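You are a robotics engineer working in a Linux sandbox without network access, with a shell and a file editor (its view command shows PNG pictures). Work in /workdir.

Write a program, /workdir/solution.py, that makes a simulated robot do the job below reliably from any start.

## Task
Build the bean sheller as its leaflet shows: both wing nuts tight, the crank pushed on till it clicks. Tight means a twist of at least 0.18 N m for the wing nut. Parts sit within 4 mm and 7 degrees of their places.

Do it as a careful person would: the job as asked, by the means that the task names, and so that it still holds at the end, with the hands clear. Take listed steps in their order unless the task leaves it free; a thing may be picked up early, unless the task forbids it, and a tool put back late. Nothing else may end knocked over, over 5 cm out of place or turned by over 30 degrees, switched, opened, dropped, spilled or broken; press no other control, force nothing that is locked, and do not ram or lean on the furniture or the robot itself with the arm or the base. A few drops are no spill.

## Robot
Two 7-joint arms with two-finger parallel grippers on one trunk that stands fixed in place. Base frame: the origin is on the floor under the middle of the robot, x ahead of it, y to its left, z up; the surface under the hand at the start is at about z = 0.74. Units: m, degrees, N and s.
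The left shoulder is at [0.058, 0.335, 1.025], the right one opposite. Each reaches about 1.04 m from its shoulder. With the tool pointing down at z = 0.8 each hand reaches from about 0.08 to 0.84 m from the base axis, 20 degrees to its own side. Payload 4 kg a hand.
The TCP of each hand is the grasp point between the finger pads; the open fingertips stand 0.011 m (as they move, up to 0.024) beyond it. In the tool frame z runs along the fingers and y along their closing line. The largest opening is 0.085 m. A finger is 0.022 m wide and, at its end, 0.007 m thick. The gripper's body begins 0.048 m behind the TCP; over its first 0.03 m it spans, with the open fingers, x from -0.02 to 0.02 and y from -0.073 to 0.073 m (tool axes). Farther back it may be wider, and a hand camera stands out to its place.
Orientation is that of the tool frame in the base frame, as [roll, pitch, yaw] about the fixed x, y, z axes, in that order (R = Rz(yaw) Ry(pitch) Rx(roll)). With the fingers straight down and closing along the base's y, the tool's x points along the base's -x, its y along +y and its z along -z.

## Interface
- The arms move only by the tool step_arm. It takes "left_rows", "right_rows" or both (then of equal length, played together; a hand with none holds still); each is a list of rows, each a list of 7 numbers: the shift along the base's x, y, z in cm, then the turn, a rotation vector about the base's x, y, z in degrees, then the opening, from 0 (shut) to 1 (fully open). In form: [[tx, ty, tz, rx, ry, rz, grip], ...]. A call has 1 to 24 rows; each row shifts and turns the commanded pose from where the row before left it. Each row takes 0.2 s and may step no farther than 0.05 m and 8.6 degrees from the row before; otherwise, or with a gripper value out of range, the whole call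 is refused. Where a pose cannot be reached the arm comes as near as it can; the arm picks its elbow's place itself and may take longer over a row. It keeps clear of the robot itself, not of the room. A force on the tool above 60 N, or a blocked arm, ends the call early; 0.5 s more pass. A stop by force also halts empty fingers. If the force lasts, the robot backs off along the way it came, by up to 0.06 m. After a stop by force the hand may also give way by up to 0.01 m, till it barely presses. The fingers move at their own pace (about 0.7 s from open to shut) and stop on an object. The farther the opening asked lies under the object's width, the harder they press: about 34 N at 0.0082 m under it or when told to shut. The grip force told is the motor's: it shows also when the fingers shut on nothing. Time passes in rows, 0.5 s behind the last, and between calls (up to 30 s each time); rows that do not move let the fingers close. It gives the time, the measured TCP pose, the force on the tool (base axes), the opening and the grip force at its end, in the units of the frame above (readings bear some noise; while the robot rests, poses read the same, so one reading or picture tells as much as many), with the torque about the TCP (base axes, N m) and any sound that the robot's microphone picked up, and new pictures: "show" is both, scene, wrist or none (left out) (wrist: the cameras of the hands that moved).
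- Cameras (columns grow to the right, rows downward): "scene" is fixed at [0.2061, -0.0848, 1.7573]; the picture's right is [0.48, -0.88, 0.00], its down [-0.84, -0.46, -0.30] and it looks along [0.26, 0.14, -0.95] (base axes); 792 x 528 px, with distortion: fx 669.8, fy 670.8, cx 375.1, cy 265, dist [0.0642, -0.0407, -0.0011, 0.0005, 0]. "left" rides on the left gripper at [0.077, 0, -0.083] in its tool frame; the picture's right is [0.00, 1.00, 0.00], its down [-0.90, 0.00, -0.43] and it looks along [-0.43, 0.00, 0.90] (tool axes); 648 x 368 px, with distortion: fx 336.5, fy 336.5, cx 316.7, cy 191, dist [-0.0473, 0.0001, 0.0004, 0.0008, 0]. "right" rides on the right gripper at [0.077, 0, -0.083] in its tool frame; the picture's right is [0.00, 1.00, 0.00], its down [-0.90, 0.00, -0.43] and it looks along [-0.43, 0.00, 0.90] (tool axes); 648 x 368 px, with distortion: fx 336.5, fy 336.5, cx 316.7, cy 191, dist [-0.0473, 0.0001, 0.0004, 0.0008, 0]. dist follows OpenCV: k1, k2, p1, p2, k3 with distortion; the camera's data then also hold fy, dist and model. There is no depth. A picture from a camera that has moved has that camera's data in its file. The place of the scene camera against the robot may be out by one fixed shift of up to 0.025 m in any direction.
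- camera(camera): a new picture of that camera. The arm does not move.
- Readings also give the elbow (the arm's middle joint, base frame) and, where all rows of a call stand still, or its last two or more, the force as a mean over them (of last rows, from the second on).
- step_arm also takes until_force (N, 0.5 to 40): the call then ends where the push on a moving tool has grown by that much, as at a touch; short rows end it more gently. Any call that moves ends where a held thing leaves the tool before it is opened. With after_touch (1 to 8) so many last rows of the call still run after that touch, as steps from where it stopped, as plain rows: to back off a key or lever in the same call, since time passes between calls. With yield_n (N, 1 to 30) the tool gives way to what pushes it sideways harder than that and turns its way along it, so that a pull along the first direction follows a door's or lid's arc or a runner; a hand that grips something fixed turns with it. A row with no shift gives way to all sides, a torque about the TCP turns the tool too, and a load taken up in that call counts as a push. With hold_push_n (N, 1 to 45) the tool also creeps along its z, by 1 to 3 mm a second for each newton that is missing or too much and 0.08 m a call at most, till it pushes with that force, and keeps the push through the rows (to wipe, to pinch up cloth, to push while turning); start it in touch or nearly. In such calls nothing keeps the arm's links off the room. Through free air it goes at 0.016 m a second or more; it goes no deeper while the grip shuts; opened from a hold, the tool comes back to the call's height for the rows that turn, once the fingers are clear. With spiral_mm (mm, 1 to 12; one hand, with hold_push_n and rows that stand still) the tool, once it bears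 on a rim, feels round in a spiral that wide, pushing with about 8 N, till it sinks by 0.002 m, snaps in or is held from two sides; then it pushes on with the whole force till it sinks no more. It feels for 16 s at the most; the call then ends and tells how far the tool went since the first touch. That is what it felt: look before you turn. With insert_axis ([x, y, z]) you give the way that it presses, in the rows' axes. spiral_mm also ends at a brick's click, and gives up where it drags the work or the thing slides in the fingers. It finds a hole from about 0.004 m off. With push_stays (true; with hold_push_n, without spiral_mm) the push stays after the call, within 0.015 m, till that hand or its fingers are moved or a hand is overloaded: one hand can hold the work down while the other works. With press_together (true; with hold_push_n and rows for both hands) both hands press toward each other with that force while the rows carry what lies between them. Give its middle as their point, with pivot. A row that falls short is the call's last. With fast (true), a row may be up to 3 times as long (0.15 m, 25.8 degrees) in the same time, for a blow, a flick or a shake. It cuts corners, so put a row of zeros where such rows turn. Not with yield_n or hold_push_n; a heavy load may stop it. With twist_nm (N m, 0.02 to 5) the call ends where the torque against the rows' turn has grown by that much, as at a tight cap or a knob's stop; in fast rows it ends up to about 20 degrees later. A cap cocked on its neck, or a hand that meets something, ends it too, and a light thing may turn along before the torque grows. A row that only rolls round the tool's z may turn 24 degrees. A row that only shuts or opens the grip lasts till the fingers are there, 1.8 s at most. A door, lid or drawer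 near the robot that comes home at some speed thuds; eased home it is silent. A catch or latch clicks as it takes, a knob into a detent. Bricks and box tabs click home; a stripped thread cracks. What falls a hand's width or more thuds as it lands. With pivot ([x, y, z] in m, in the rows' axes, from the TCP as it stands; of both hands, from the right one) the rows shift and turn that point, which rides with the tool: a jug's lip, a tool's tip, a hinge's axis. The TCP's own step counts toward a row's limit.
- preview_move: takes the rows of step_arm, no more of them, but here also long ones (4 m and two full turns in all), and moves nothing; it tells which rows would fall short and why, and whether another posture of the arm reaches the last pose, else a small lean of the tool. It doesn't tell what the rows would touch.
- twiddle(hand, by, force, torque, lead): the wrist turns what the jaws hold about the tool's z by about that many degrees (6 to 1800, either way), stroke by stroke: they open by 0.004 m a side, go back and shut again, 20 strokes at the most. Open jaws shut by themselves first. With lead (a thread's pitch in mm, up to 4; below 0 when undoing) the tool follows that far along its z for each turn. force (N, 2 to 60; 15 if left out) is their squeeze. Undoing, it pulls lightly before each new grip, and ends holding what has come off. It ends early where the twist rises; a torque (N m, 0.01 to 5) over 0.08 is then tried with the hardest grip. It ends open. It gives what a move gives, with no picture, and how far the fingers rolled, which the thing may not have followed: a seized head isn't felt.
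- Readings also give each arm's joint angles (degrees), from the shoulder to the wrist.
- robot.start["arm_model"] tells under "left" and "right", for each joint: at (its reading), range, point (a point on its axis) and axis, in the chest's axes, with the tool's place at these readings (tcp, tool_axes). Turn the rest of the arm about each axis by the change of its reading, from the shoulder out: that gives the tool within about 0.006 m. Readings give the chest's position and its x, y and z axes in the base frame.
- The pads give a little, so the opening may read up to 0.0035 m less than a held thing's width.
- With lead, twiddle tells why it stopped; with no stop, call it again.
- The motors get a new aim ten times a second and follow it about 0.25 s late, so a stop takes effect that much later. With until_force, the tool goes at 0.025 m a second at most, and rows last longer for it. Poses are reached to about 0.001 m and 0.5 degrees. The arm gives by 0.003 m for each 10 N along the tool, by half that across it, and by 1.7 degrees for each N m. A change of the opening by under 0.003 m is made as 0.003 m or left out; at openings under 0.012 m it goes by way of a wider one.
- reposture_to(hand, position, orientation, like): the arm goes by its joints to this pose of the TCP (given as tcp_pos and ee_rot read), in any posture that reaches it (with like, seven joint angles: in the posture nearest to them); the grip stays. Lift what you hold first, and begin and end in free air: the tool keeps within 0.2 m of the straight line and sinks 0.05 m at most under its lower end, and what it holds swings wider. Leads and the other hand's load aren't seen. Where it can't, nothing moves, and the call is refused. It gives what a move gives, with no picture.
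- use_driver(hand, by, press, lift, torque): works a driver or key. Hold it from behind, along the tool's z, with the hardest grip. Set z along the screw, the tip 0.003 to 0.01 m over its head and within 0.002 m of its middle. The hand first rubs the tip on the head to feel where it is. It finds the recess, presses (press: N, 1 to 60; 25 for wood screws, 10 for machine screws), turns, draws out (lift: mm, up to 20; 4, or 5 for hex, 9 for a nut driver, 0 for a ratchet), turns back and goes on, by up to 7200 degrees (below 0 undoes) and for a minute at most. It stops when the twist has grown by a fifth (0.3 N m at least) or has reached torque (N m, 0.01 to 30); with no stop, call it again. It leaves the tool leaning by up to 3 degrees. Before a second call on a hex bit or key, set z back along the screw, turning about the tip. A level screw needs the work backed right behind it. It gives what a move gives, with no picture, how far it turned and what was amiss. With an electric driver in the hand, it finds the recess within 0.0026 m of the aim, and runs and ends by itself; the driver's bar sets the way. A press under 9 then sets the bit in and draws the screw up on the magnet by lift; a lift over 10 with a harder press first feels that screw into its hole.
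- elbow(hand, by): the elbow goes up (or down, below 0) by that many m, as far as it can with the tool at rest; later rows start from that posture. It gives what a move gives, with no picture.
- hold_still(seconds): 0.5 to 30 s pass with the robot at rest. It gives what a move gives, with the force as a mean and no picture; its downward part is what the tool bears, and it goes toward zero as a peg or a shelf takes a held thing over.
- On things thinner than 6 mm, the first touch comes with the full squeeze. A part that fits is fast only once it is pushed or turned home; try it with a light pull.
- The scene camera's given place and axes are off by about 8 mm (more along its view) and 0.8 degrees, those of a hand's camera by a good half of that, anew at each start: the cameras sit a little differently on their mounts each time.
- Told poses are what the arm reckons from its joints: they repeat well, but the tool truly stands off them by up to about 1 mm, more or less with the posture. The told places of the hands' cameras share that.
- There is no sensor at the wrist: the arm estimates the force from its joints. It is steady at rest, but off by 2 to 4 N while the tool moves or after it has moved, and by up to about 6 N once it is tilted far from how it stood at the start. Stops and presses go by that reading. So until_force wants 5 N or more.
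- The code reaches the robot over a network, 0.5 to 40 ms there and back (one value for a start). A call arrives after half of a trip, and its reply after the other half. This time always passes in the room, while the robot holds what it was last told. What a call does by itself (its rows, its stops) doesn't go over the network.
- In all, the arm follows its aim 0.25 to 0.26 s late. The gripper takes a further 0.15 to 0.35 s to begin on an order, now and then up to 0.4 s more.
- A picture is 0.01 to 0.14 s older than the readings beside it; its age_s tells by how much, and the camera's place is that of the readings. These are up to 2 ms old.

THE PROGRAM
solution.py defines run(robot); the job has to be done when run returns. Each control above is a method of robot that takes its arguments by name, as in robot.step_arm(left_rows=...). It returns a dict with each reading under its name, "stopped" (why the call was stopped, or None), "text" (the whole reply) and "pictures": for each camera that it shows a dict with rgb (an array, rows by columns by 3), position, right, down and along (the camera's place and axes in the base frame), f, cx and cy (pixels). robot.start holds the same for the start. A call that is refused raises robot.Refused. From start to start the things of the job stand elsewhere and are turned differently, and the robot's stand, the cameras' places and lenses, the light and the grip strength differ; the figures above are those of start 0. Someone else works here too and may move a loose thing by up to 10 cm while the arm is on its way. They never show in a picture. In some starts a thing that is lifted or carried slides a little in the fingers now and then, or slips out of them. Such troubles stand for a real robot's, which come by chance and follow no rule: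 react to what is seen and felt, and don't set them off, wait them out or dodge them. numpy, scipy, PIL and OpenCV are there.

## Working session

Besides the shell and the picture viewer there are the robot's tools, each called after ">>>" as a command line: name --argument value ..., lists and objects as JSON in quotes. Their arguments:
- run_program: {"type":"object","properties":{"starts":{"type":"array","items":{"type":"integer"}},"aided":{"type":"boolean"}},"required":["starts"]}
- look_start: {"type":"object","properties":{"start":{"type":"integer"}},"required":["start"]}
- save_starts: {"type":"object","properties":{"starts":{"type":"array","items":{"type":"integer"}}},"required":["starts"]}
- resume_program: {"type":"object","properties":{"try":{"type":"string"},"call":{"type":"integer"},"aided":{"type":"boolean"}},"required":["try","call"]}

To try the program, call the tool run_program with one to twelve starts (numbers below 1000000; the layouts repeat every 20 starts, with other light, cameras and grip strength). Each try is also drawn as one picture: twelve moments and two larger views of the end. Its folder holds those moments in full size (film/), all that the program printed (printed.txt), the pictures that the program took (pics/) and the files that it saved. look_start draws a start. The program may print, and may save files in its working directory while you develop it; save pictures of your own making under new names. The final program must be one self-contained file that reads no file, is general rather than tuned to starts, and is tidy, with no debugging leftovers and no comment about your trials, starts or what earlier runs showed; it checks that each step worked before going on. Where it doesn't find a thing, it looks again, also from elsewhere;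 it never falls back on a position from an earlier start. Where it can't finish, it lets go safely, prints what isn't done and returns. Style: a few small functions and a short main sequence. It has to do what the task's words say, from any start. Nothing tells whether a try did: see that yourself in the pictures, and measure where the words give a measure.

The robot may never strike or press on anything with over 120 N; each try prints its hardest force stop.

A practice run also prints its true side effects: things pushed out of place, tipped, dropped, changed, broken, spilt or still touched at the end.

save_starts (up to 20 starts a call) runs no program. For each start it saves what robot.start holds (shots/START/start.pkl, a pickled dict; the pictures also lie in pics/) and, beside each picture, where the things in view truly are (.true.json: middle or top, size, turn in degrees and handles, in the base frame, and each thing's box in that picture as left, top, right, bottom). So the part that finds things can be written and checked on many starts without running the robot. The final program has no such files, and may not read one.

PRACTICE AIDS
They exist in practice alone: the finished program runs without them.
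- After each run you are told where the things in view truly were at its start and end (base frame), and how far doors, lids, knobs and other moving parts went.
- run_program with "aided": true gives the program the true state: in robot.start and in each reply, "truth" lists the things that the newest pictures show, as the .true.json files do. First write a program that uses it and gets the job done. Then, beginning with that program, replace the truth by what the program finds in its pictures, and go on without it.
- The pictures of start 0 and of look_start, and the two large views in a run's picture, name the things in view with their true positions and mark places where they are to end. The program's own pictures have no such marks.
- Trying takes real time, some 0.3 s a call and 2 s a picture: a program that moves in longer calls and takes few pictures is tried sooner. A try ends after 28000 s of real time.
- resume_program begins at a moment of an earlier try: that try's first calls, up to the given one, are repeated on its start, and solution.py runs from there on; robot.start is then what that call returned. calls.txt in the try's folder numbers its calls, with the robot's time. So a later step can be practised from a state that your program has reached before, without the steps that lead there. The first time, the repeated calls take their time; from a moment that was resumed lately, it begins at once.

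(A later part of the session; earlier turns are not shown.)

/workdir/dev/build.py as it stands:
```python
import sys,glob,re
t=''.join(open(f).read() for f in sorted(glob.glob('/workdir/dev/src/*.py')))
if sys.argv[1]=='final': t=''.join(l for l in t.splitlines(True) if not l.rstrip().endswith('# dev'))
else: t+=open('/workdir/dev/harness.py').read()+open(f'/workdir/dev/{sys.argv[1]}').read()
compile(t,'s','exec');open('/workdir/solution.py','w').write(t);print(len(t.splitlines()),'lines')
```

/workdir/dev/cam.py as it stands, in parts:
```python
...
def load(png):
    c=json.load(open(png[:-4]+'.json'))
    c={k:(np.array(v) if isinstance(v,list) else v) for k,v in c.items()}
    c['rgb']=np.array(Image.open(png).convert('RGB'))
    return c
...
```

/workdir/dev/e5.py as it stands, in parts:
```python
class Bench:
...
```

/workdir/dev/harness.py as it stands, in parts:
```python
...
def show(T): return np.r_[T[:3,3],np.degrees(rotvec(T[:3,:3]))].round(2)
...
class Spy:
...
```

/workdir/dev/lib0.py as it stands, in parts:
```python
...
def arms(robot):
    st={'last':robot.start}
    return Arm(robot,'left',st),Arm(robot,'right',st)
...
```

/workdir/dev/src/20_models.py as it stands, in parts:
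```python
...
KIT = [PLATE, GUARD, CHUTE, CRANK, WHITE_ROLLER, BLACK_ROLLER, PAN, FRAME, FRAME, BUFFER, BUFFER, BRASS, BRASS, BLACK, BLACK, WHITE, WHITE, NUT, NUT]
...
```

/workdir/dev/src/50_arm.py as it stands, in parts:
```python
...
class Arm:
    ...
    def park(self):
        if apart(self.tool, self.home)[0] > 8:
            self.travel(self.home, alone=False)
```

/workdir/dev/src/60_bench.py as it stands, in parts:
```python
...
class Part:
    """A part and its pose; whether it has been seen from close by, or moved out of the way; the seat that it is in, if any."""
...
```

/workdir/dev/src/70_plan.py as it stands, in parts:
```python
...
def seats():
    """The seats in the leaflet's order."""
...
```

```bash
cd /workdir/dev; cat > e12.py <<'E'
def run(robot):
    robot=Spy(robot);S=seats();st=pickle.load(open('/workdir/runs/030_start77/state_0895.pkl','rb'))
    robot.start=dict(robot.start,**st['model']);b=robot.bench=Bench(robot);K={k.name:k for k in KIT};b.leaflet=st['leaf']
    for name,T,i in st['parts']:
        p=Part(K[name],T);b.parts.append(p)
        if i: p.seat=S[i-1];S[i-1].part=p
    for a,(fr,m,o,l,h) in zip(b.arms,st['arms']): a.chain.frame=fr
    b.arms[1].park();print('parked',show(b.arms[1].tool),b.arms[1].joints)
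E
python3 build.py e12.py
```

```text
2109 lines
```

>>> resume_program --try "036_start157" --call 814

```text
start 157: the program ran to its end; ended at 2001 s after 2 calls; force stops 0; side effects: none; picture: runs/038_start157/film.png
truly, at the start (base frame, m): side frame middle [0.523, 0.23, 0.811], turned -90.0 degrees; brass bearing middle [0.49, -0.225, 0.76], turned 1.0 degrees; white bearing middle [0.484, -0.33, 0.767], turned 46.0 degrees; black bearing middle [0.547, -0.219, 0.764], turned 138.0 degrees; red buffer middle [0.55, -0.27, 0.76], turned -27.0 degrees; side frame middle [0.523, 0.29, 0.811], turned -90.0 degrees; brass bearing middle [0.599, -0.202, 0.748], turned -39.0 degrees; white bearing middle [0.481, -0.092, 0.767], turned 31.0 degrees; black bearing middle [0.631, -0.313, 0.752], turned -144.0 degrees; red buffer middle [0.474, -0.279, 0.76], turned 105.0 degrees; black roller middle [0.428, 0.347, 0.772], turned 0.0 degrees; white roller middle [0.358, 0.336, 0.772], turned 0.0 degrees; feed chute middle [0.553, 0.41, 0.786], turned 88.0 degrees; gear guard middle [0.621, 0.329, 0.795], turned -12.0 degrees; top plate middle [0.283, 0.335, 0.765], turned -90.0 degrees; pod pan middle [0.3, 0.113, 0.765], turned -49.0 degrees
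truly, at the end (base frame, m): side frame middle [0.454, -0.022, 0.825], turned 89.0 degrees; brass bearing middle [0.454, 0.102, 0.814], turned -90.0 degrees; white bearing middle [0.453, 0.103, 0.837], turned -90.0 degrees; black bearing middle [0.454, -0.022, 0.865], turned 89.0 degrees; red buffer middle [0.453, 0.103, 0.878], turned 163.0 degrees; side frame middle [0.454, 0.103, 0.825], turned 90.0 degrees; brass bearing middle [0.454, -0.022, 0.814], turned -90.0 degrees; white bearing middle [0.454, -0.021, 0.837], turned 90.0 degrees; black bearing middle [0.454, 0.103, 0.865], turned -90.0 degrees; red buffer middle [0.454, -0.022, 0.875], turned -40.0 degrees; black roller middle [0.454, 0.052, 0.822], turned 0.0 degrees; white roller middle [0.454, 0.04, 0.853], turned 0.0 degrees; feed chute middle [0.404, 0.039, 0.8], turned -90.0 degrees; gear guard middle [0.621, 0.329, 0.795], turned -12.0 degrees; top plate middle [0.454, 0.039, 0.89], turned -90.0 degrees; pod pan middle [0.52, 0.039, 0.779], turned -90.0 degrees
parked [-122.56 -409.72  315.6   -31.48  177.17   -0.45] [  -4.9   -5.2    3.1  105.1    0.5   79.9 -152. ]
```

```bash
cd /workdir/dev; python3 build.py final; python3 lint.py; awk 'length>150 {print FNR": "length}' ../solution.py; cp ../solution.py final_v2.py; md5sum ../solution.py
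```

```text
2012 lines
unused global run
63935990d2bca04598c60963cdd9b30e  ../solution.py
```

>>> run_program --starts '[177,161,164,166,168,171,174]'

```text
start 177: the program ran to its end; ended at 3346 s after 1389 calls; force stops 0; side effects: none; picture: runs/039_start177/film.png
truly, at the start (base frame, m): side frame middle [0.523, 0.23, 0.811], turned -90.0 degrees; brass bearing middle [0.49, -0.225, 0.76], turned 1.0 degrees; white bearing middle [0.484, -0.33, 0.767], turned 46.0 degrees; black bearing middle [0.547, -0.219, 0.764], turned 138.0 degrees; red buffer middle [0.55, -0.27, 0.76], turned -27.0 degrees; side frame middle [0.523, 0.29, 0.811], turned -90.0 degrees; brass bearing middle [0.599, -0.202, 0.748], turned -39.0 degrees; white bearing middle [0.481, -0.092, 0.767], turned 31.0 degrees; black bearing middle [0.631, -0.313, 0.752], turned -144.0 degrees; red buffer middle [0.474, -0.279, 0.76], turned 105.0 degrees; black roller middle [0.427, 0.347, 0.772], turned 0.0 degrees; white roller middle [0.357, 0.336, 0.772], turned 0.0 degrees; feed chute middle [0.553, 0.41, 0.786], turned 88.0 degrees; gear guard middle [0.621, 0.329, 0.795], turned -12.0 degrees; top plate middle [0.283, 0.335, 0.765], turned -90.0 degrees; pod pan middle [0.3, 0.113, 0.765], turned -49.0 degrees
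truly, at the end (base frame, m): side frame middle [0.455, 0.101, 0.825], turned 88.0 degrees; brass bearing middle [0.455, 0.101, 0.814], turned -91.0 degrees; white bearing middle [0.455, 0.101, 0.837], turned 89.0 degrees; black bearing middle [0.454, -0.024, 0.865], turned -90.0 degrees; red buffer middle [0.455, 0.101, 0.875], turned 126.0 degrees; side frame middle [0.455, -0.023, 0.825], turned 90.0 degrees; brass bearing middle [0.454, -0.024, 0.814], turned -90.0 degrees; white bearing middle [0.454, -0.024, 0.837], turned 90.0 degrees; black bearing middle [0.455, 0.101, 0.865], turned -91.0 degrees; red buffer middle [0.455, -0.024, 0.875], turned -72.0 degrees; black roller middle [0.455, 0.049, 0.822], turned 0.0 degrees; white roller middle [0.454, 0.04, 0.853], turned 0.0 degrees; feed chute middle [0.406, 0.04, 0.8], turned -90.0 degrees; gear guard middle [0.454, 0.14, 0.821], turned -90.0 degrees; top plate middle [0.454, 0.039, 0.888], turned -90.0 degrees; pod pan middle [0.521, 0.039, 0.779], turned -90.0 degrees
The wing nut needs another try: the wing nut is not between the fingers.
The wing nut needs another try: stopped (right hand): the held thing left the tool; the commanded pose is now the measured one.
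The wing nut needs another try: the wing nut has left the fingers.
The wing nut needs another try: stopped (right hand): the held thing left the tool; the commanded pose is now the measured one.
The bean sheller is built: both wing nuts are tight and the crank has clicked on.

start 161: the program ran to its end; ended at 3638 s after 1431 calls; force stops 0; side effects: none; picture: runs/039_start161/film.png
truly, at the start (base frame, m): side frame middle [0.573, 0.08, 0.811], turned -90.0 degrees; brass bearing middle [0.551, -0.305, 0.76], turned -34.0 degrees; white bearing middle [0.683, -0.354, 0.755], turned 124.0 degrees; black bearing middle [0.661, -0.452, 0.752], turned 5.0 degrees; red buffer middle [0.672, -0.405, 0.748], turned -98.0 degrees; side frame middle [0.573, 0.14, 0.811], turned -90.0 degrees; brass bearing middle [0.621, -0.365, 0.76], turned -155.0 degrees; white bearing middle [0.552, -0.234, 0.767], turned 4.0 degrees; black bearing middle [0.538, -0.405, 0.764], turned -91.0 degrees; red buffer middle [0.57, -0.462, 0.76], turned 24.0 degrees; black roller middle [0.477, 0.197, 0.772], turned 0.0 degrees; white roller middle [0.407, 0.186, 0.772], turned 0.0 degrees; feed chute middle [0.546, 0.237, 0.786], turned -164.0 degrees; gear guard middle [0.731, 0.303, 0.753], turned 6.0 degrees; top plate middle [0.333, 0.185, 0.765], turned -90.0 degrees; pod pan middle [0.295, -0.171, 0.765], turned 84.0 degrees
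truly, at the end (base frame, m): side frame middle [0.504, -0.174, 0.825], turned -90.0 degrees; brass bearing middle [0.504, -0.049, 0.814], turned 90.0 degrees; white bearing middle [0.504, -0.049, 0.837], turned -90.0 degrees; black bearing middle [0.504, -0.174, 0.865], turned 90.0 degrees; red buffer middle [0.505, -0.049, 0.876], turned 53.0 degrees; side frame middle [0.504, -0.049, 0.825], turned -90.0 degrees; brass bearing middle [0.504, -0.175, 0.814], turned -90.0 degrees; white bearing middle [0.504, -0.175, 0.837], turned 90.0 degrees; red buffer middle [0.504, -0.174, 0.876], turned -154.0 degrees; black roller middle [0.504, -0.102, 0.822], turned 0.0 degrees; white roller middle [0.505, -0.11, 0.853], turned 0.0 degrees; feed chute middle [0.456, -0.112, 0.8], turned -90.0 degrees; gear guard middle [0.505, -0.011, 0.821], turned -90.0 degrees; top plate middle [0.504, -0.112, 0.888], turned -90.0 degrees; pod pan middle [0.571, -0.111, 0.779], turned 91.0 degrees; wing nut middle [0.484, -0.174, 0.902], turned 136.0 degrees
The pod pan needs another try: the pod pan is not between the fingers.
The wing nut needs another try: the wing nut is not between the fingers.
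The wing nut needs another try: the wing nut is not between the fingers.
The wing nut needs another try: the wing nut is not between the fingers.
The wing nut needs another try: there is no room to put the wing nut down.
The bean sheller is built: both wing nuts are tight and the crank has clicked on.

start 164: the program ran to its end; ended at 2730 s after 1207 calls; force stops 0; side effects: none; picture: runs/039_start164/film.png
truly, at the start (base frame, m): side frame middle [0.573, 0.13, 0.811], turned -90.0 degrees; brass bearing middle [0.643, -0.396, 0.754], turned -119.0 degrees; white bearing middle [0.594, -0.18, 0.767], turned -40.0 degrees; black bearing middle [0.588, -0.365, 0.764], turned -90.0 degrees; red buffer middle [0.596, -0.409, 0.76], turned -104.0 degrees; side frame middle [0.573, 0.19, 0.811], turned -90.0 degrees; brass bearing middle [0.646, -0.318, 0.748], turned 22.0 degrees; white bearing middle [0.543, -0.232, 0.767], turned -56.0 degrees; black bearing middle [0.544, -0.385, 0.764], turned 96.0 degrees; red buffer middle [0.591, -0.259, 0.76], turned -165.0 degrees; black roller middle [0.477, 0.247, 0.772], turned 0.0 degrees; white roller middle [0.407, 0.236, 0.772], turned 0.0 degrees; feed chute middle [0.643, 0.335, 0.774], turned -147.0 degrees; gear guard middle [0.652, 0.225, 0.795], turned -27.0 degrees; top plate middle [0.333, 0.235, 0.765], turned -90.0 degrees; pod pan middle [0.344, -0.099, 0.765], turned 26.0 degrees
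truly, at the end (base frame, m): side frame middle [0.505, 0.002, 0.825], turned -90.0 degrees; brass bearing middle [0.506, 0.002, 0.814], turned -90.0 degrees; white bearing middle [0.505, -0.123, 0.837], turned -91.0 degrees; black bearing middle [0.505, -0.123, 0.865], turned -91.0 degrees; side frame middle [0.505, -0.123, 0.825], turned 90.0 degrees; brass bearing middle [0.505, -0.123, 0.814], turned 88.0 degrees; white bearing middle [0.506, 0.001, 0.837], turned 89.0 degrees; black bearing middle [0.506, 0.001, 0.865], turned 89.0 degrees; black roller middle [0.505, -0.049, 0.822], turned 0.0 degrees; white roller middle [0.505, -0.059, 0.853], turned -1.0 degrees; feed chute middle [0.456, -0.061, 0.8], turned -90.0 degrees; gear guard middle [0.505, 0.04, 0.821], turned -90.0 degrees; top plate middle [0.505, -0.062, 0.888], turned 90.0 degrees; pod pan middle [0.572, -0.062, 0.779], turned -90.0 degrees; wing nut middle [0.525, 0.001, 0.902], turned -43.0 degrees; wing nut middle [0.485, -0.123, 0.902], turned -43.0 degrees
The bean sheller is built: both wing nuts are tight and the crank has clicked on.

start 166: the program crashed; ended at 147 s after 39 calls; force stops 0; side effects: none; picture: runs/039_start166/film.png
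truly, at the start (base frame, m): side frame middle [0.673, 0.23, 0.811], turned -90.0 degrees; brass bearing middle [0.656, -0.074, 0.76], turned 163.0 degrees; white bearing middle [0.677, -0.137, 0.767], turned 71.0 degrees; black bearing middle [0.769, -0.186, 0.752], turned 107.0 degrees; red buffer middle [0.638, -0.293, 0.76], turned -90.0 degrees; side frame middle [0.673, 0.29, 0.811], turned -90.0 degrees; brass bearing middle [0.69, -0.252, 0.76], turned -179.0 degrees; white bearing middle [0.767, -0.29, 0.755], turned 36.0 degrees; black bearing middle [0.748, -0.234, 0.752], turned -85.0 degrees; red buffer middle [0.625, -0.13, 0.76], turned -8.0 degrees; black roller middle [0.578, 0.347, 0.772], turned 0.0 degrees; white roller middle [0.508, 0.336, 0.772], turned 0.0 degrees; feed chute middle [0.77, 0.419, 0.774], turned -145.0 degrees; gear guard middle [0.764, 0.318, 0.795], turned -110.0 degrees; top plate middle [0.433, 0.335, 0.765], turned -90.0 degrees; pod pan middle [0.403, 0.135, 0.765], turned -1.0 degrees
truly, at the end (base frame, m): side frame middle [0.673, 0.23, 0.811], turned -90.0 degrees; brass bearing middle [0.656, -0.074, 0.76], turned 163.0 degrees; white bearing middle [0.677, -0.137, 0.767], turned 71.0 degrees; black bearing middle [0.769, -0.186, 0.752], turned 107.0 degrees; red buffer middle [0.638, -0.293, 0.76], turned -90.0 degrees; side frame middle [0.673, 0.29, 0.811], turned -90.0 degrees; brass bearing middle [0.69, -0.252, 0.76], turned -179.0 degrees; white bearing middle [0.767, -0.29, 0.755], turned 36.0 degrees; black bearing middle [0.748, -0.234, 0.752], turned -85.0 degrees; red buffer middle [0.625, -0.13, 0.76], turned -8.0 degrees; black roller middle [0.578, 0.347, 0.772], turned 0.0 degrees; white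 roller middle [0.508, 0.336, 0.772], turned 0.0 degrees; feed chute middle [0.77, 0.419, 0.774], turned -145.0 degrees; gear guard middle [0.764, 0.318, 0.795], turned -110.0 degrees; top plate middle [0.433, 0.335, 0.765], turned -90.0 degrees; pod pan middle [0.403, 0.135, 0.765], turned -1.0 degrees
Traceback (most recent call last):
  File "solution.py", line 2005, in run
    bench.survey()
    ~~~~~~~~~~~~^^
  File "solution.py", line 1275, in survey
    self.search(views, False)
    ~~~~~~~~~~~^^^^^^^^^^^^^^
  File "solution.py", line 1281, in search
    sightings = [Search(look, views, masked + self.things()).find(anyhow) for look in LOOKS[kind]]
                 ~~~~~~~~~~~~~~~~~~~~~~~~~~~~~~~~~~~~~~~~~~~~~~~~^^^^^^^^
  File "solution.py", line 781, in find
    if best.agreement < enough and (sighting := method(seed)).agreement > SEEN:
                                                ~~~~~~^^^^^^
  File "solution.py", line 748, in place
    best = likeliest(self.settle(T, chosen, LEANING if leaning else FLAT) for _, T, leaning in sorted(trials, key=lambda trial: -trial[0])[:8])
  File "solution.py", line 657, in likeliest
    return max(sightings, key=lambda sighting: sighting.score, default=NOTHING)
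  File "solution.py", line 748, in <genexpr>
    best = likeliest(self.settle(T, chosen, LEANING if leaning else FLAT) for _, T, leaning in sorted(trials, key=lambda trial: -trial[0])[:8])
                     ~~~~~~~~~~~^^^^^^^^^^^^^^^^^^^^^^^^^^^^^^^^^^^^^^^^^
  File "solution.py", line 734, in settle
    T = fit(self.kind.shape, T, [self.views[k] for k in chosen], self.known, reaches, prior)[0]
        ~~~^^^^^^^^^^^^^^^^^^^^^^^^^^^^^^^^^^^^^^^^^^^^^^^^^^^^^^^^^^^^^^^^^^^^^^^^^^^^^^^^^
  File "solution.py", line 537, in fit
    points, gradients, offsets, weights = map(np.concatenate, zip(*terms))
    ^^^^^^^^^^^^^^^^^^^^^^^^^^^^^^^^^^^
ValueError: not enough values to unpack (expected 4, got 0)

start 168: the program ran to its end; ended at 3180 s after 1314 calls; force stops 0; side effects: none; picture: runs/039_start168/film.png
truly, at the start (base frame, m): side frame middle [0.573, 0.08, 0.811], turned -90.0 degrees; brass bearing middle [0.544, -0.253, 0.76], turned 6.0 degrees; white bearing middle [0.657, -0.338, 0.755], turned -59.0 degrees; black bearing middle [0.588, -0.415, 0.764], turned -90.0 degrees; red buffer middle [0.623, -0.478, 0.76], turned 127.0 degrees; side frame middle [0.573, 0.14, 0.811], turned -90.0 degrees; brass bearing middle [0.555, -0.36, 0.76], turned -115.0 degrees; white bearing middle [0.663, -0.421, 0.754], turned 56.0 degrees; black bearing middle [0.602, -0.274, 0.764], turned -61.0 degrees; red buffer middle [0.526, -0.475, 0.76], turned -90.0 degrees; black roller middle [0.477, 0.197, 0.772], turned 0.0 degrees; white roller middle [0.407, 0.186, 0.772], turned 0.0 degrees; feed chute middle [0.645, 0.24, 0.774], turned -150.0 degrees; gear guard middle [0.561, 0.18, 0.807], turned 81.0 degrees; top plate middle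 [0.333, 0.185, 0.765], turned -90.0 degrees; pod pan middle [0.346, -0.191, 0.765], turned -17.0 degrees
truly, at the end (base frame, m): side frame middle [0.504, -0.174, 0.825], turned -90.0 degrees; brass bearing middle [0.504, -0.174, 0.814], turned 91.0 degrees; white bearing middle [0.504, -0.049, 0.837], turned -90.0 degrees; black bearing middle [0.505, -0.175, 0.865], turned -90.0 degrees; side frame middle [0.504, -0.049, 0.825], turned -90.0 degrees; brass bearing middle [0.504, -0.049, 0.814], turned 90.0 degrees; white bearing middle [0.505, -0.175, 0.837], turned 90.0 degrees; red buffer middle [0.505, -0.174, 0.875], turned 149.0 degrees; black roller middle [0.504, -0.1, 0.822], turned 0.0 degrees; white roller middle [0.505, -0.11, 0.853], turned 0.0 degrees; feed chute middle [0.456, -0.112, 0.8], turned -90.0 degrees; gear guard middle [0.504, -0.01, 0.821], turned -90.0 degrees; top plate middle [0.503, -0.112, 0.888], turned 90.0 degrees; pod pan middle [0.571, -0.111, 0.779], turned -90.0 degrees; wing nut middle [0.484, -0.174, 0.902], turned -43.0 degrees; sheller crank middle [0.506, -0.227, 0.828], turned 1.0 degrees
The side frame needs another try: the side frame has left the fingers.
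The white bearing needs another try: stopped (right hand): the held thing left the tool; the commanded pose is now the measured one.
The wing nut needs another try: it found no way there; nothing moved.
The bean sheller is built: both wing nuts are tight and the crank has clicked on.

start 171: the program ran to its end; ended at 3131 s after 1133 calls; force stops 0; side effects: none; picture: runs/039_start171/film.png
truly, at the start (base frame, m): side frame middle [0.623, 0.18, 0.811], turned -90.0 degrees; brass bearing middle [0.635, -0.164, 0.76], turned 170.0 degrees; white bearing middle [0.604, -0.271, 0.767], turned -47.0 degrees; black bearing middle [0.657, -0.259, 0.764], turned 18.0 degrees; red buffer middle [0.638, -0.375, 0.76], turned -90.0 degrees; side frame middle [0.623, 0.24, 0.811], turned -90.0 degrees; brass bearing middle [0.696, -0.37, 0.748], turned 8.0 degrees; white bearing middle [0.608, -0.216, 0.767], turned 89.0 degrees; black bearing middle [0.576, -0.315, 0.764], turned -90.0 degrees; red buffer middle [0.598, -0.355, 0.76], turned -73.0 degrees; black roller middle [0.527, 0.297, 0.772], turned 0.0 degrees; white roller middle [0.457, 0.286, 0.772], turned 0.0 degrees; feed chute middle [0.626, 0.385, 0.786], turned -90.0 degrees; gear guard middle [0.787, 0.271, 0.753], turned -156.0 degrees; top plate middle [0.383, 0.285, 0.765], turned -90.0 degrees; pod pan middle [0.382, 0.053, 0.765], turned 95.0 degrees
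truly, at the end (base frame, m): side frame middle [0.553, 0.053, 0.825], turned -90.0 degrees; brass bearing middle [0.552, 0.052, 0.814], turned -90.0 degrees; white bearing middle [0.552, 0.053, 0.837], turned -90.0 degrees; black bearing middle [0.553, 0.053, 0.865], turned 90.0 degrees; red buffer middle [0.554, 0.054, 0.876], turned -59.0 degrees; side frame middle [0.554, -0.072, 0.825], turned 90.0 degrees; white bearing middle [0.554, -0.072, 0.837], turned -89.0 degrees; black bearing middle [0.554, -0.071, 0.865], turned -90.0 degrees; red buffer middle [0.555, -0.071, 0.875], turned 168.0 degrees; black roller middle [0.553, 0.001, 0.822], turned 0.0 degrees; white roller middle [0.554, -0.009, 0.853], turned 0.0 degrees; feed chute middle [0.505, -0.01, 0.8], turned -90.0 degrees; gear guard middle [0.787, 0.271, 0.753], turned -156.0 degrees; top plate middle [0.553, -0.009, 0.888], turned 90.0 degrees; pod pan middle [0.62, -0.011, 0.779], turned -90.0 degrees; wing nut middle [0.573, 0.052, 0.902], turned -178.0 degrees
The black bearing needs another try: the black bearing has left the fingers.
The wing nut needs another try: the wing nut is not between the fingers.
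The wing nut needs another try: the wing nut has left the fingers.
The wing nut needs another try: stopped (left hand): the held thing left the tool; the commanded pose is now the measured one.
The wing nut needs another try: stopped (left hand): the held thing left the tool; the commanded pose is now the measured one.
The wing nut needs another try: stopped (left hand): the held thing left the tool; the commanded pose is now the measured one.
Stopped, because there is no way to take the wing nut. Not done: wing nut, gear guard, crank.

start 174: the program ran to its end; ended at 3926 s after 1544 calls; force stops 0; side effects: none; picture: runs/039_start174/film.png
truly, at the start (base frame, m): side frame middle [0.523, 0.13, 0.811], turned -90.0 degrees; brass bearing middle [0.54, -0.277, 0.76], turned -143.0 degrees; white bearing middle [0.6, -0.403, 0.754], turned -72.0 degrees; black bearing middle [0.538, -0.365, 0.764], turned -90.0 degrees; red buffer middle [0.6, -0.312, 0.748], turned -21.0 degrees; side frame middle [0.523, 0.19, 0.811], turned -90.0 degrees; brass bearing middle [0.597, -0.346, 0.752], turned -85.0 degrees; white bearing middle [0.468, -0.227, 0.767], turned -2.0 degrees; black bearing middle [0.492, -0.356, 0.764], turned 28.0 degrees; red buffer middle [0.476, -0.313, 0.76], turned -11.0 degrees; black roller middle [0.427, 0.247, 0.772], turned 0.0 degrees; white roller middle [0.357, 0.236, 0.772], turned 0.0 degrees; feed chute middle [0.526, 0.335, 0.786], turned -90.0 degrees; gear guard middle [0.662, 0.323, 0.753], turned -109.0 degrees; top plate middle [0.283, 0.235, 0.765], turned -90.0 degrees; pod pan middle [0.286, -0.045, 0.765], turned -90.0 degrees
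truly, at the end (base frame, m): side frame middle [0.454, -0.124, 0.825], turned 90.0 degrees; brass bearing middle [0.454, 0.001, 0.814], turned 91.0 degrees; white bearing middle [0.455, -0.124, 0.837], turned -90.0 degrees; red buffer middle [0.455, -0.124, 0.875], turned 130.0 degrees; side frame middle [0.454, 0.001, 0.825], turned -89.0 degrees; brass bearing middle [0.454, -0.124, 0.814], turned -90.0 degrees; white bearing middle [0.454, 0.0, 0.837], turned -89.0 degrees; black bearing middle [0.455, -0.124, 0.865], turned -90.0 degrees; black roller middle [0.454, -0.05, 0.822], turned 0.0 degrees; white roller middle [0.454, -0.06, 0.853], turned 0.0 degrees; feed chute middle [0.406, -0.062, 0.8], turned -90.0 degrees; gear guard middle [0.454, 0.04, 0.821], turned -90.0 degrees; top plate middle [0.454, -0.062, 0.888], turned 90.0 degrees; pod pan middle [0.521, -0.062, 0.779], turned -90.0 degrees; wing nut middle [0.474, 0.001, 0.902], turned -88.0 degrees; wing nut middle [0.434, -0.123, 0.902], turned -38.0 degrees
The wing nut needs another try: the wing nut is not between the fingers.
The wing nut needs another try: the wing nut is not between the fingers.
The wing nut needs another try: the wing nut is not between the fingers.
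The wing nut needs another try: there is no room to put the wing nut down.
The bean sheller is built: both wing nuts are tight and the crank has clicked on.
```

```bash
cd /workdir; md5sum solution.py dev/final_v2.py; ls runs/039_start171; ls runs/039_start171/pics | tail -60 | tr '\n' ' '; tail -5 runs/039_start171/calls.txt
```

```text
63935990d2bca04598c60963cdd9b30e  solution.py
63935990d2bca04598c60963cdd9b30e  dev/final_v2.py
calls.txt
film
film.png
pics
printed.txt
solution.py
849_right.json 849_right.png 872_left.json 872_left.png 874_left.json 874_left.png 878_left.json 878_left.png 888_left.json 888_left.png 901_left.json 901_left.png 903_left.json 903_left.png 905_left.json 905_left.png 908_left.json 908_left.png 910_left.json 910_left.png 912_left.json 912_left.png 914_left.json 914_left.png 919_left.json 919_left.png 929_left.json 929_left.png 940_left.json 940_left.png 942_left.json 942_left.png 944_left.json 944_left.png 946_left.json 946_left.png 948_left.json 948_left.png 950_left.json 950_left.png 954_left.json 954_left.png 960_left.json 960_left.png 971_left.json 971_left.png 987_left.json 987_left.png 989_left.json 989_left.png 991_left.json 991_left.png 993_left.json 993_left.png 995_left.json 995_left.png 997_left.json 997_left.png 999_left.json 999_left.png 1129 3105.8 s camera
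1130 3116.7 s step_arm
1131 3123.3 s reposture_to
1132 3129.7 s reposture_to
1133 3131.0 s step_arm
```

View /workdir/runs/039_start171/film.png

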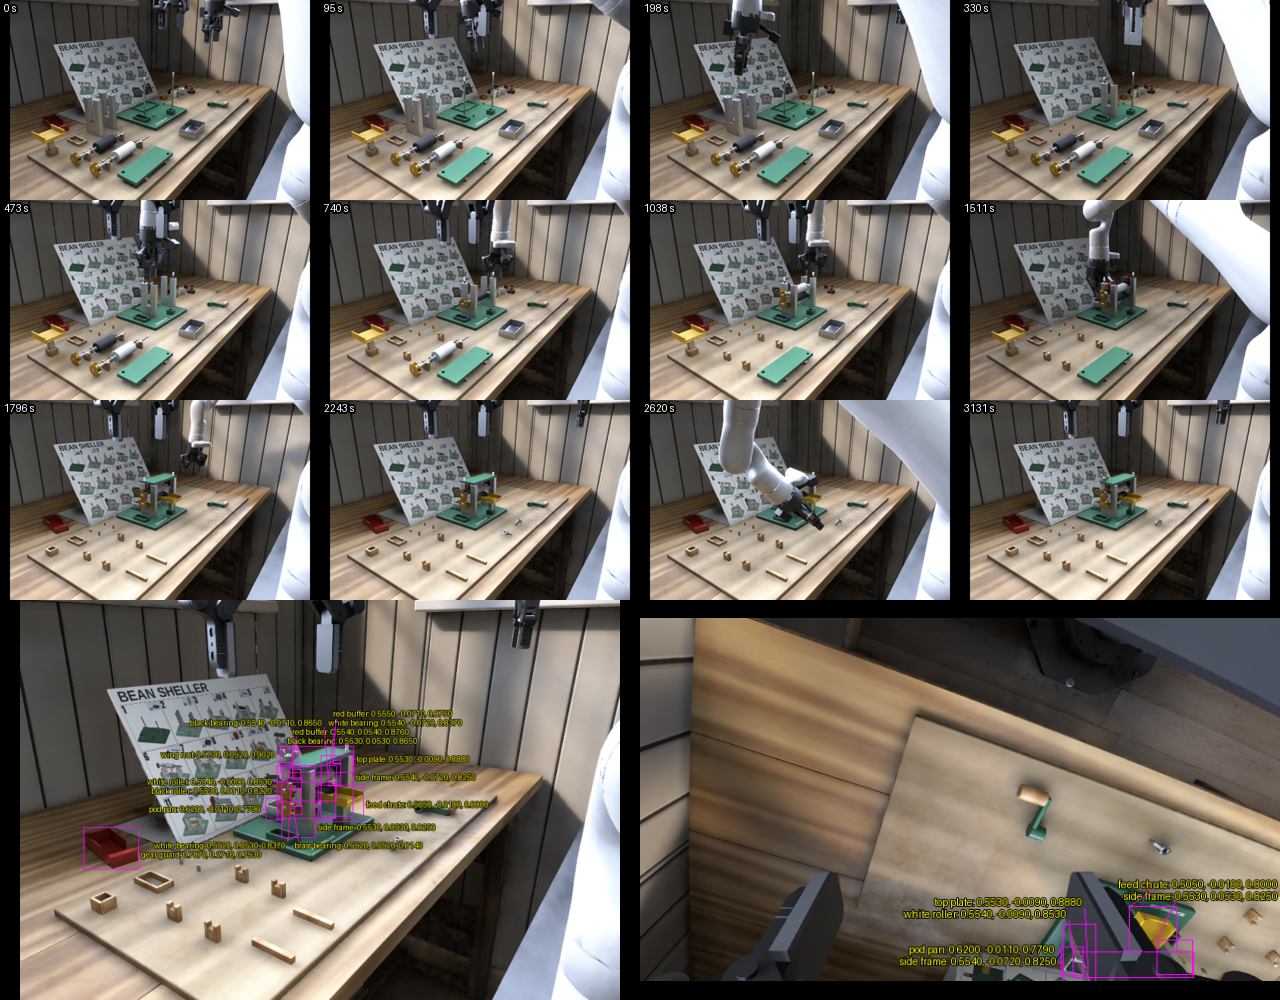

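```bash
cd /workdir/runs/039_start171; python3 - <<'E'
import glob,cv2,numpy as np,json
F=sorted(glob.glob('pics/*.png'),key=lambda f:int(f.split('/')[1].split('_')[0]))
F=[f for f in F if int(f.split('/')[1].split('_')[0])>870]
print([f[5:-4] for f in F])
def sheet(F,name,cols=4,s=0.6):
    ims=[cv2.putText(cv2.resize(cv2.imread(f),None,fx=s,fy=s,interpolation=cv2.INTER_AREA),f[5:-4],(4,14),0,0.5,(0,255,255),1) for f in F]
    while len(ims)%cols: ims.append(ims[0]*0)
    cv2.imwrite(name,np.vstack([np.hstack(ims[i:i+cols]) for i in range(0,len(ims),cols)]))
sheet(F[-24:],'/tmp/a.png')
E
sed -n 1040,1133p calls.txt | awk '{printf "%s:%s:%s ",$1,$2,substr($4,1,4)}'
```

```text
['872_left', '874_left', '878_left', '888_left', '901_left', '903_left', '905_left', '908_left', '910_left', '912_left', '914_left', '919_left', '929_left', '940_left', '942_left', '944_left', '946_left', '948_left', '950_left', '954_left', '960_left', '971_left', '987_left', '989_left', '991_left', '993_left', '995_left', '997_left', '999_left', '1003_left', '1014_left', '1032_right', '1034_right', '1037_right', '1046_right', '1050_right', '1061_right', '1063_right', '1188_right', '1191_right']
1040:2951.4:step 1041:2953.4:step 1042:2957.2:step 1043:2958.2:step 1044:2959.1:step 1045:2960.0:step 1046:2960.9:step 1047:2961.8:step 1048:2963.1:step 1049:2968.2:step 1050:2970.2:step 1051:2974.0:step 1052:2974.9:step 1053:2975.8:step 1054:2976.8:step 1055:2977.7:step 1056:2978.6:step 1057:2980.1:step 1058:2984.4:step 1059:2985.7:step 1060:2989.5:step 1061:2990.4:step 1062:2991.3:step 1063:2992.2:step 1064:2993.2:step 1065:2994.1:step 1066:2995.6:step 1067:3000.3:step 1068:3001.8:step 1069:3005.6:step 1070:3006.5:step 1071:3007.4:step 1072:3008.3:step 1073:3009.3:step 1074:3010.2:step 1075:3011.7:step 1076:3016.0:step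 1077:3017.3:step 1078:3021.1:step 1079:3022.0:step 1080:3022.9:step 1081:3023.8:step 1082:3024.8:step 1083:3025.7:step 1084:3027.2:step 1085:3033.8:step 1086:3035.9:step 1087:3039.7:step 1088:3040.6:step 1089:3041.6:step 1090:3042.5:step 1091:3043.4:step 1092:3044.3:step 1093:3045.6:step 1094:3049.9:step 1095:3051.2:step 1096:3055.0:step 1097:3055.9:step 1098:3056.9:step 1099:3057.8:step 1100:3058.7:step 1101:3059.6:step 1102:3061.1:step 1103:3065.8:step 1104:3067.1:step 1105:3070.9:step 1106:3071.9:step 1107:3072.8:step 1108:3073.7:step 1109:3074.6:step 1110:3075.5:step 1111:3077.0:step 1112:3084.1:step 1113:3085.4:step 1114:3089.3:step 1115:3090.2:step 1116:3091.1:step 1117:3092.0:step 1118:3092.9:step 1119:3093.8:step 1120:3095.3:step 1121:3096.2:step 1122:3097.1:step 1123:3098.0:step 1124:3099.3:step 1125:3100.6:step 1126:3100.6:came 1127:3104.9:repo 1128:3105.8:step 1129:3105.8:came 1130:3116.7:step 1131:3123.3:repo 1132:3129.7:repo 1133:3131.0:step 
```

View /tmp/a.png

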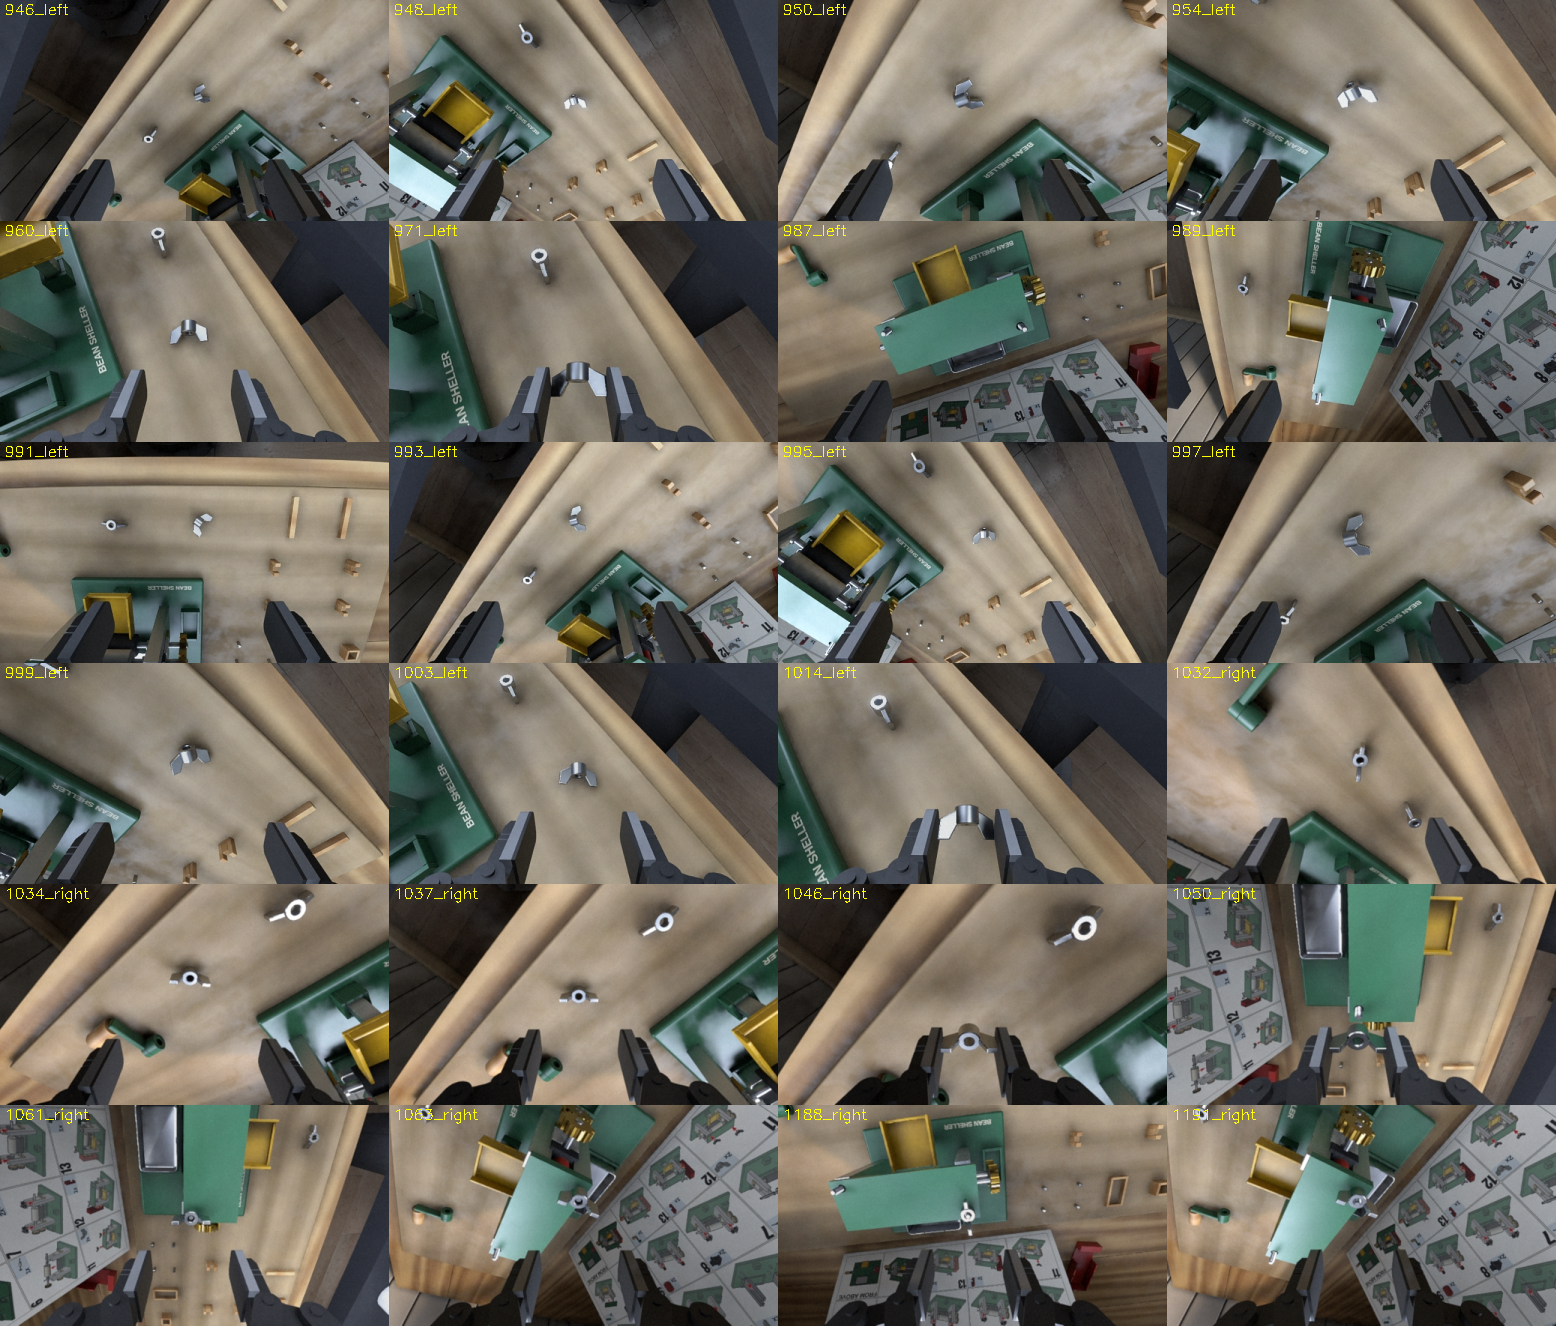

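```bash
cd /workdir/dev; cat > sheet.py <<'E'
import glob,cv2,numpy as np,sys
run,lo,hi,name=sys.argv[1],int(sys.argv[2]),int(sys.argv[3]),sys.argv[4]
num=lambda f:int(f.split('/')[-1].split('_')[0])
F=[f for f in sorted(glob.glob(f'/workdir/runs/{run}/pics/*.png'),key=num) if lo<=num(f)<=hi][:24]
print([num(f) for f in F]);cols=4;s=0.6
ims=[cv2.putText(cv2.resize(cv2.imread(f),None,fx=s,fy=s,interpolation=cv2.INTER_AREA),f.split('/')[-1][:-4],(4,14),0,0.5,(0,255,255),1) for f in F]
while len(ims)%cols: ims.append(ims[0]*0)
cv2.imwrite(name,np.vstack([np.hstack(ims[i:i+cols]) for i in range(0,len(ims),cols)]))
E
python3 sheet.py 039_start171 750 875 /tmp/a.png; cat tools.py; cat shots.py; ls ../runs/039_start161/pics | grep png | cut -d_ -f1 | sort -n | tail -95 | tr '\n' ' '
```

```text
[750, 754, 770, 772, 774, 776, 778, 780, 783, 787, 803, 805, 807, 809, 811, 814, 816, 819, 841, 844, 849, 872, 874]
import json,glob,os,pickle,time
from PIL import Image
import numpy as np,cv2
np.set_printoptions(precision=2,suppress=True,linewidth=170)
def loadpic(png):
    c=json.load(open(png[:-4]+'.json')); c['rgb']=np.array(Image.open(png).convert('RGB')); return c
def overlay(view,items,size=400,pad=12,others=(),crop=None,draw=True):
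    P=[view.project(view.edge_points(s,T,others)[0]) for s,T in items]
    A=np.concatenate(P)
    if len(A)==0: return np.zeros((size,size,3),np.uint8)
    c=(A.min(0)+A.max(0))/2;r=(A.max(0)-A.min(0)).max()/2+pad
    if crop is not None: c,r=np.array(crop[:2],float),crop[2]
    k=size/(2*r)
    M=np.array([[-k,0,size/2+k*c[0]],[0,-k,size/2+k*c[1]]])
    im=cv2.warpAffine(view.rgb,M,(size,size),flags=cv2.INTER_CUBIC)
    im=(255*(im/255.)**0.8).astype(np.uint8)
    if draw:
      for p in A@M[:,:2].T+M[:,2]: cv2.circle(im,(int(round(p[0]*8)),int(round(p[1]*8))),7,(255,0,255),-1,cv2.LINE_AA,3)
    return im
def sheet(ims,out='/workdir/pics/a.png',cols=4):
    h=max(i.shape[0] for i in ims);w=max(i.shape[1] for i in ims)
    W=np.zeros((h*((len(ims)+cols-1)//cols),w*min(cols,len(ims)),3),np.uint8)
    for i,im in enumerate(ims): W[i//cols*h:i//cols*h+im.shape[0],i%cols*w:i%cols*w+im.shape[1]]=im
    Image.fromarray(W).save(out)
def src(*names,g=None):
    for n in names:
        for f in sorted(glob.glob(f'/workdir/dev/src/{n}*.py')): exec(compile(open(f).read(),f,'exec'),g)
from tools import *
src('10','20','30','35',g=globals())
KN={k.name:k for k in KIT}
def show(T): return np.r_[T[:3,3],np.degrees(rotvec(T[:3,:3]))].round(2)
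def shots(run):
    run=run if run[0]=='/' else '/workdir/runs/'+run
    S=[];f=open(run+'/shots.pkl','rb')
    while True:
        try: S.append(pickle.load(f))
        except EOFError: break
    fs=[p for p in sorted(glob.glob(run+'/pics/*t.png'),key=lambda p:int(os.path.basename(p).split('_')[0]))][-len(S):]
    for s,p in zip(S,fs): s['file']=p
    return {s['n']:s for s in S}
def view(s): return View(loadpic(s['file']),s['tool'],s['mount'],s['width'])
def draw(s,k=1.4,model=True,crop=None):
    v=view(s);im=cv2.resize(v.rgb,None,fx=k,fy=k,interpolation=cv2.INTER_CUBIC)
    items=[(BASE,pose())]+[(KN[n].shape,T) for n,T in s['parts']]+([(KN[s['load']].shape,s['tool']@s['hold'])] if s['load'] else [])
    if model:
        for it in items:
            for p in (v.project(v.edge_points(*it,[o for o in items if o is not it])[0])+.5)*k-.5: cv2.circle(im,(int(p[0]*8),int(p[1]*8)),6,(255,0,255),-1,cv2.LINE_AA,3)
    if crop: im=im[int(crop[1]*k):int(crop[3]*k),int(crop[0]*k):int(crop[2]*k)].copy()
    cv2.putText(im,str(s['n']),(5,20),0,.7,(255,255,0),2)
    return im
if __name__=='__main__':
    import sys
    a=sys.argv[1:];model='m' in a;a=[x for x in a if x!='m'];ims=[]
    for x in a:
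        if '_' in x: S=shots(x)
        else: ims.append(draw(S[max(n for n in S if n<=int(x))],1.2 if len(a)<7 else .8,model))
    sheet(ims,cols=2 if len(a)<7 else 3)
717 719 722 725 735 749 751 756 766 778 780 784 793 797 808 810 938 941 946 960 962 964 966 968 971 973 976 990 992 994 996 998 1001 1003 1006 1020 1022 1024 1026 1028 1030 1032 1036 1055 1057 1059 1061 1063 1065 1067 1071 1080 1095 1097 1100 1110 1117 1119 1125 1135 1148 1150 1156 1165 1169 1180 1182 1308 1313 1317 1319 1322 1331 1341 1344 1348 1357 1371 1373 1376 1385 1389 1409 1413 1417 1420 1423 1432 1443 1445 1451 1460 1469 1486 1495 
```

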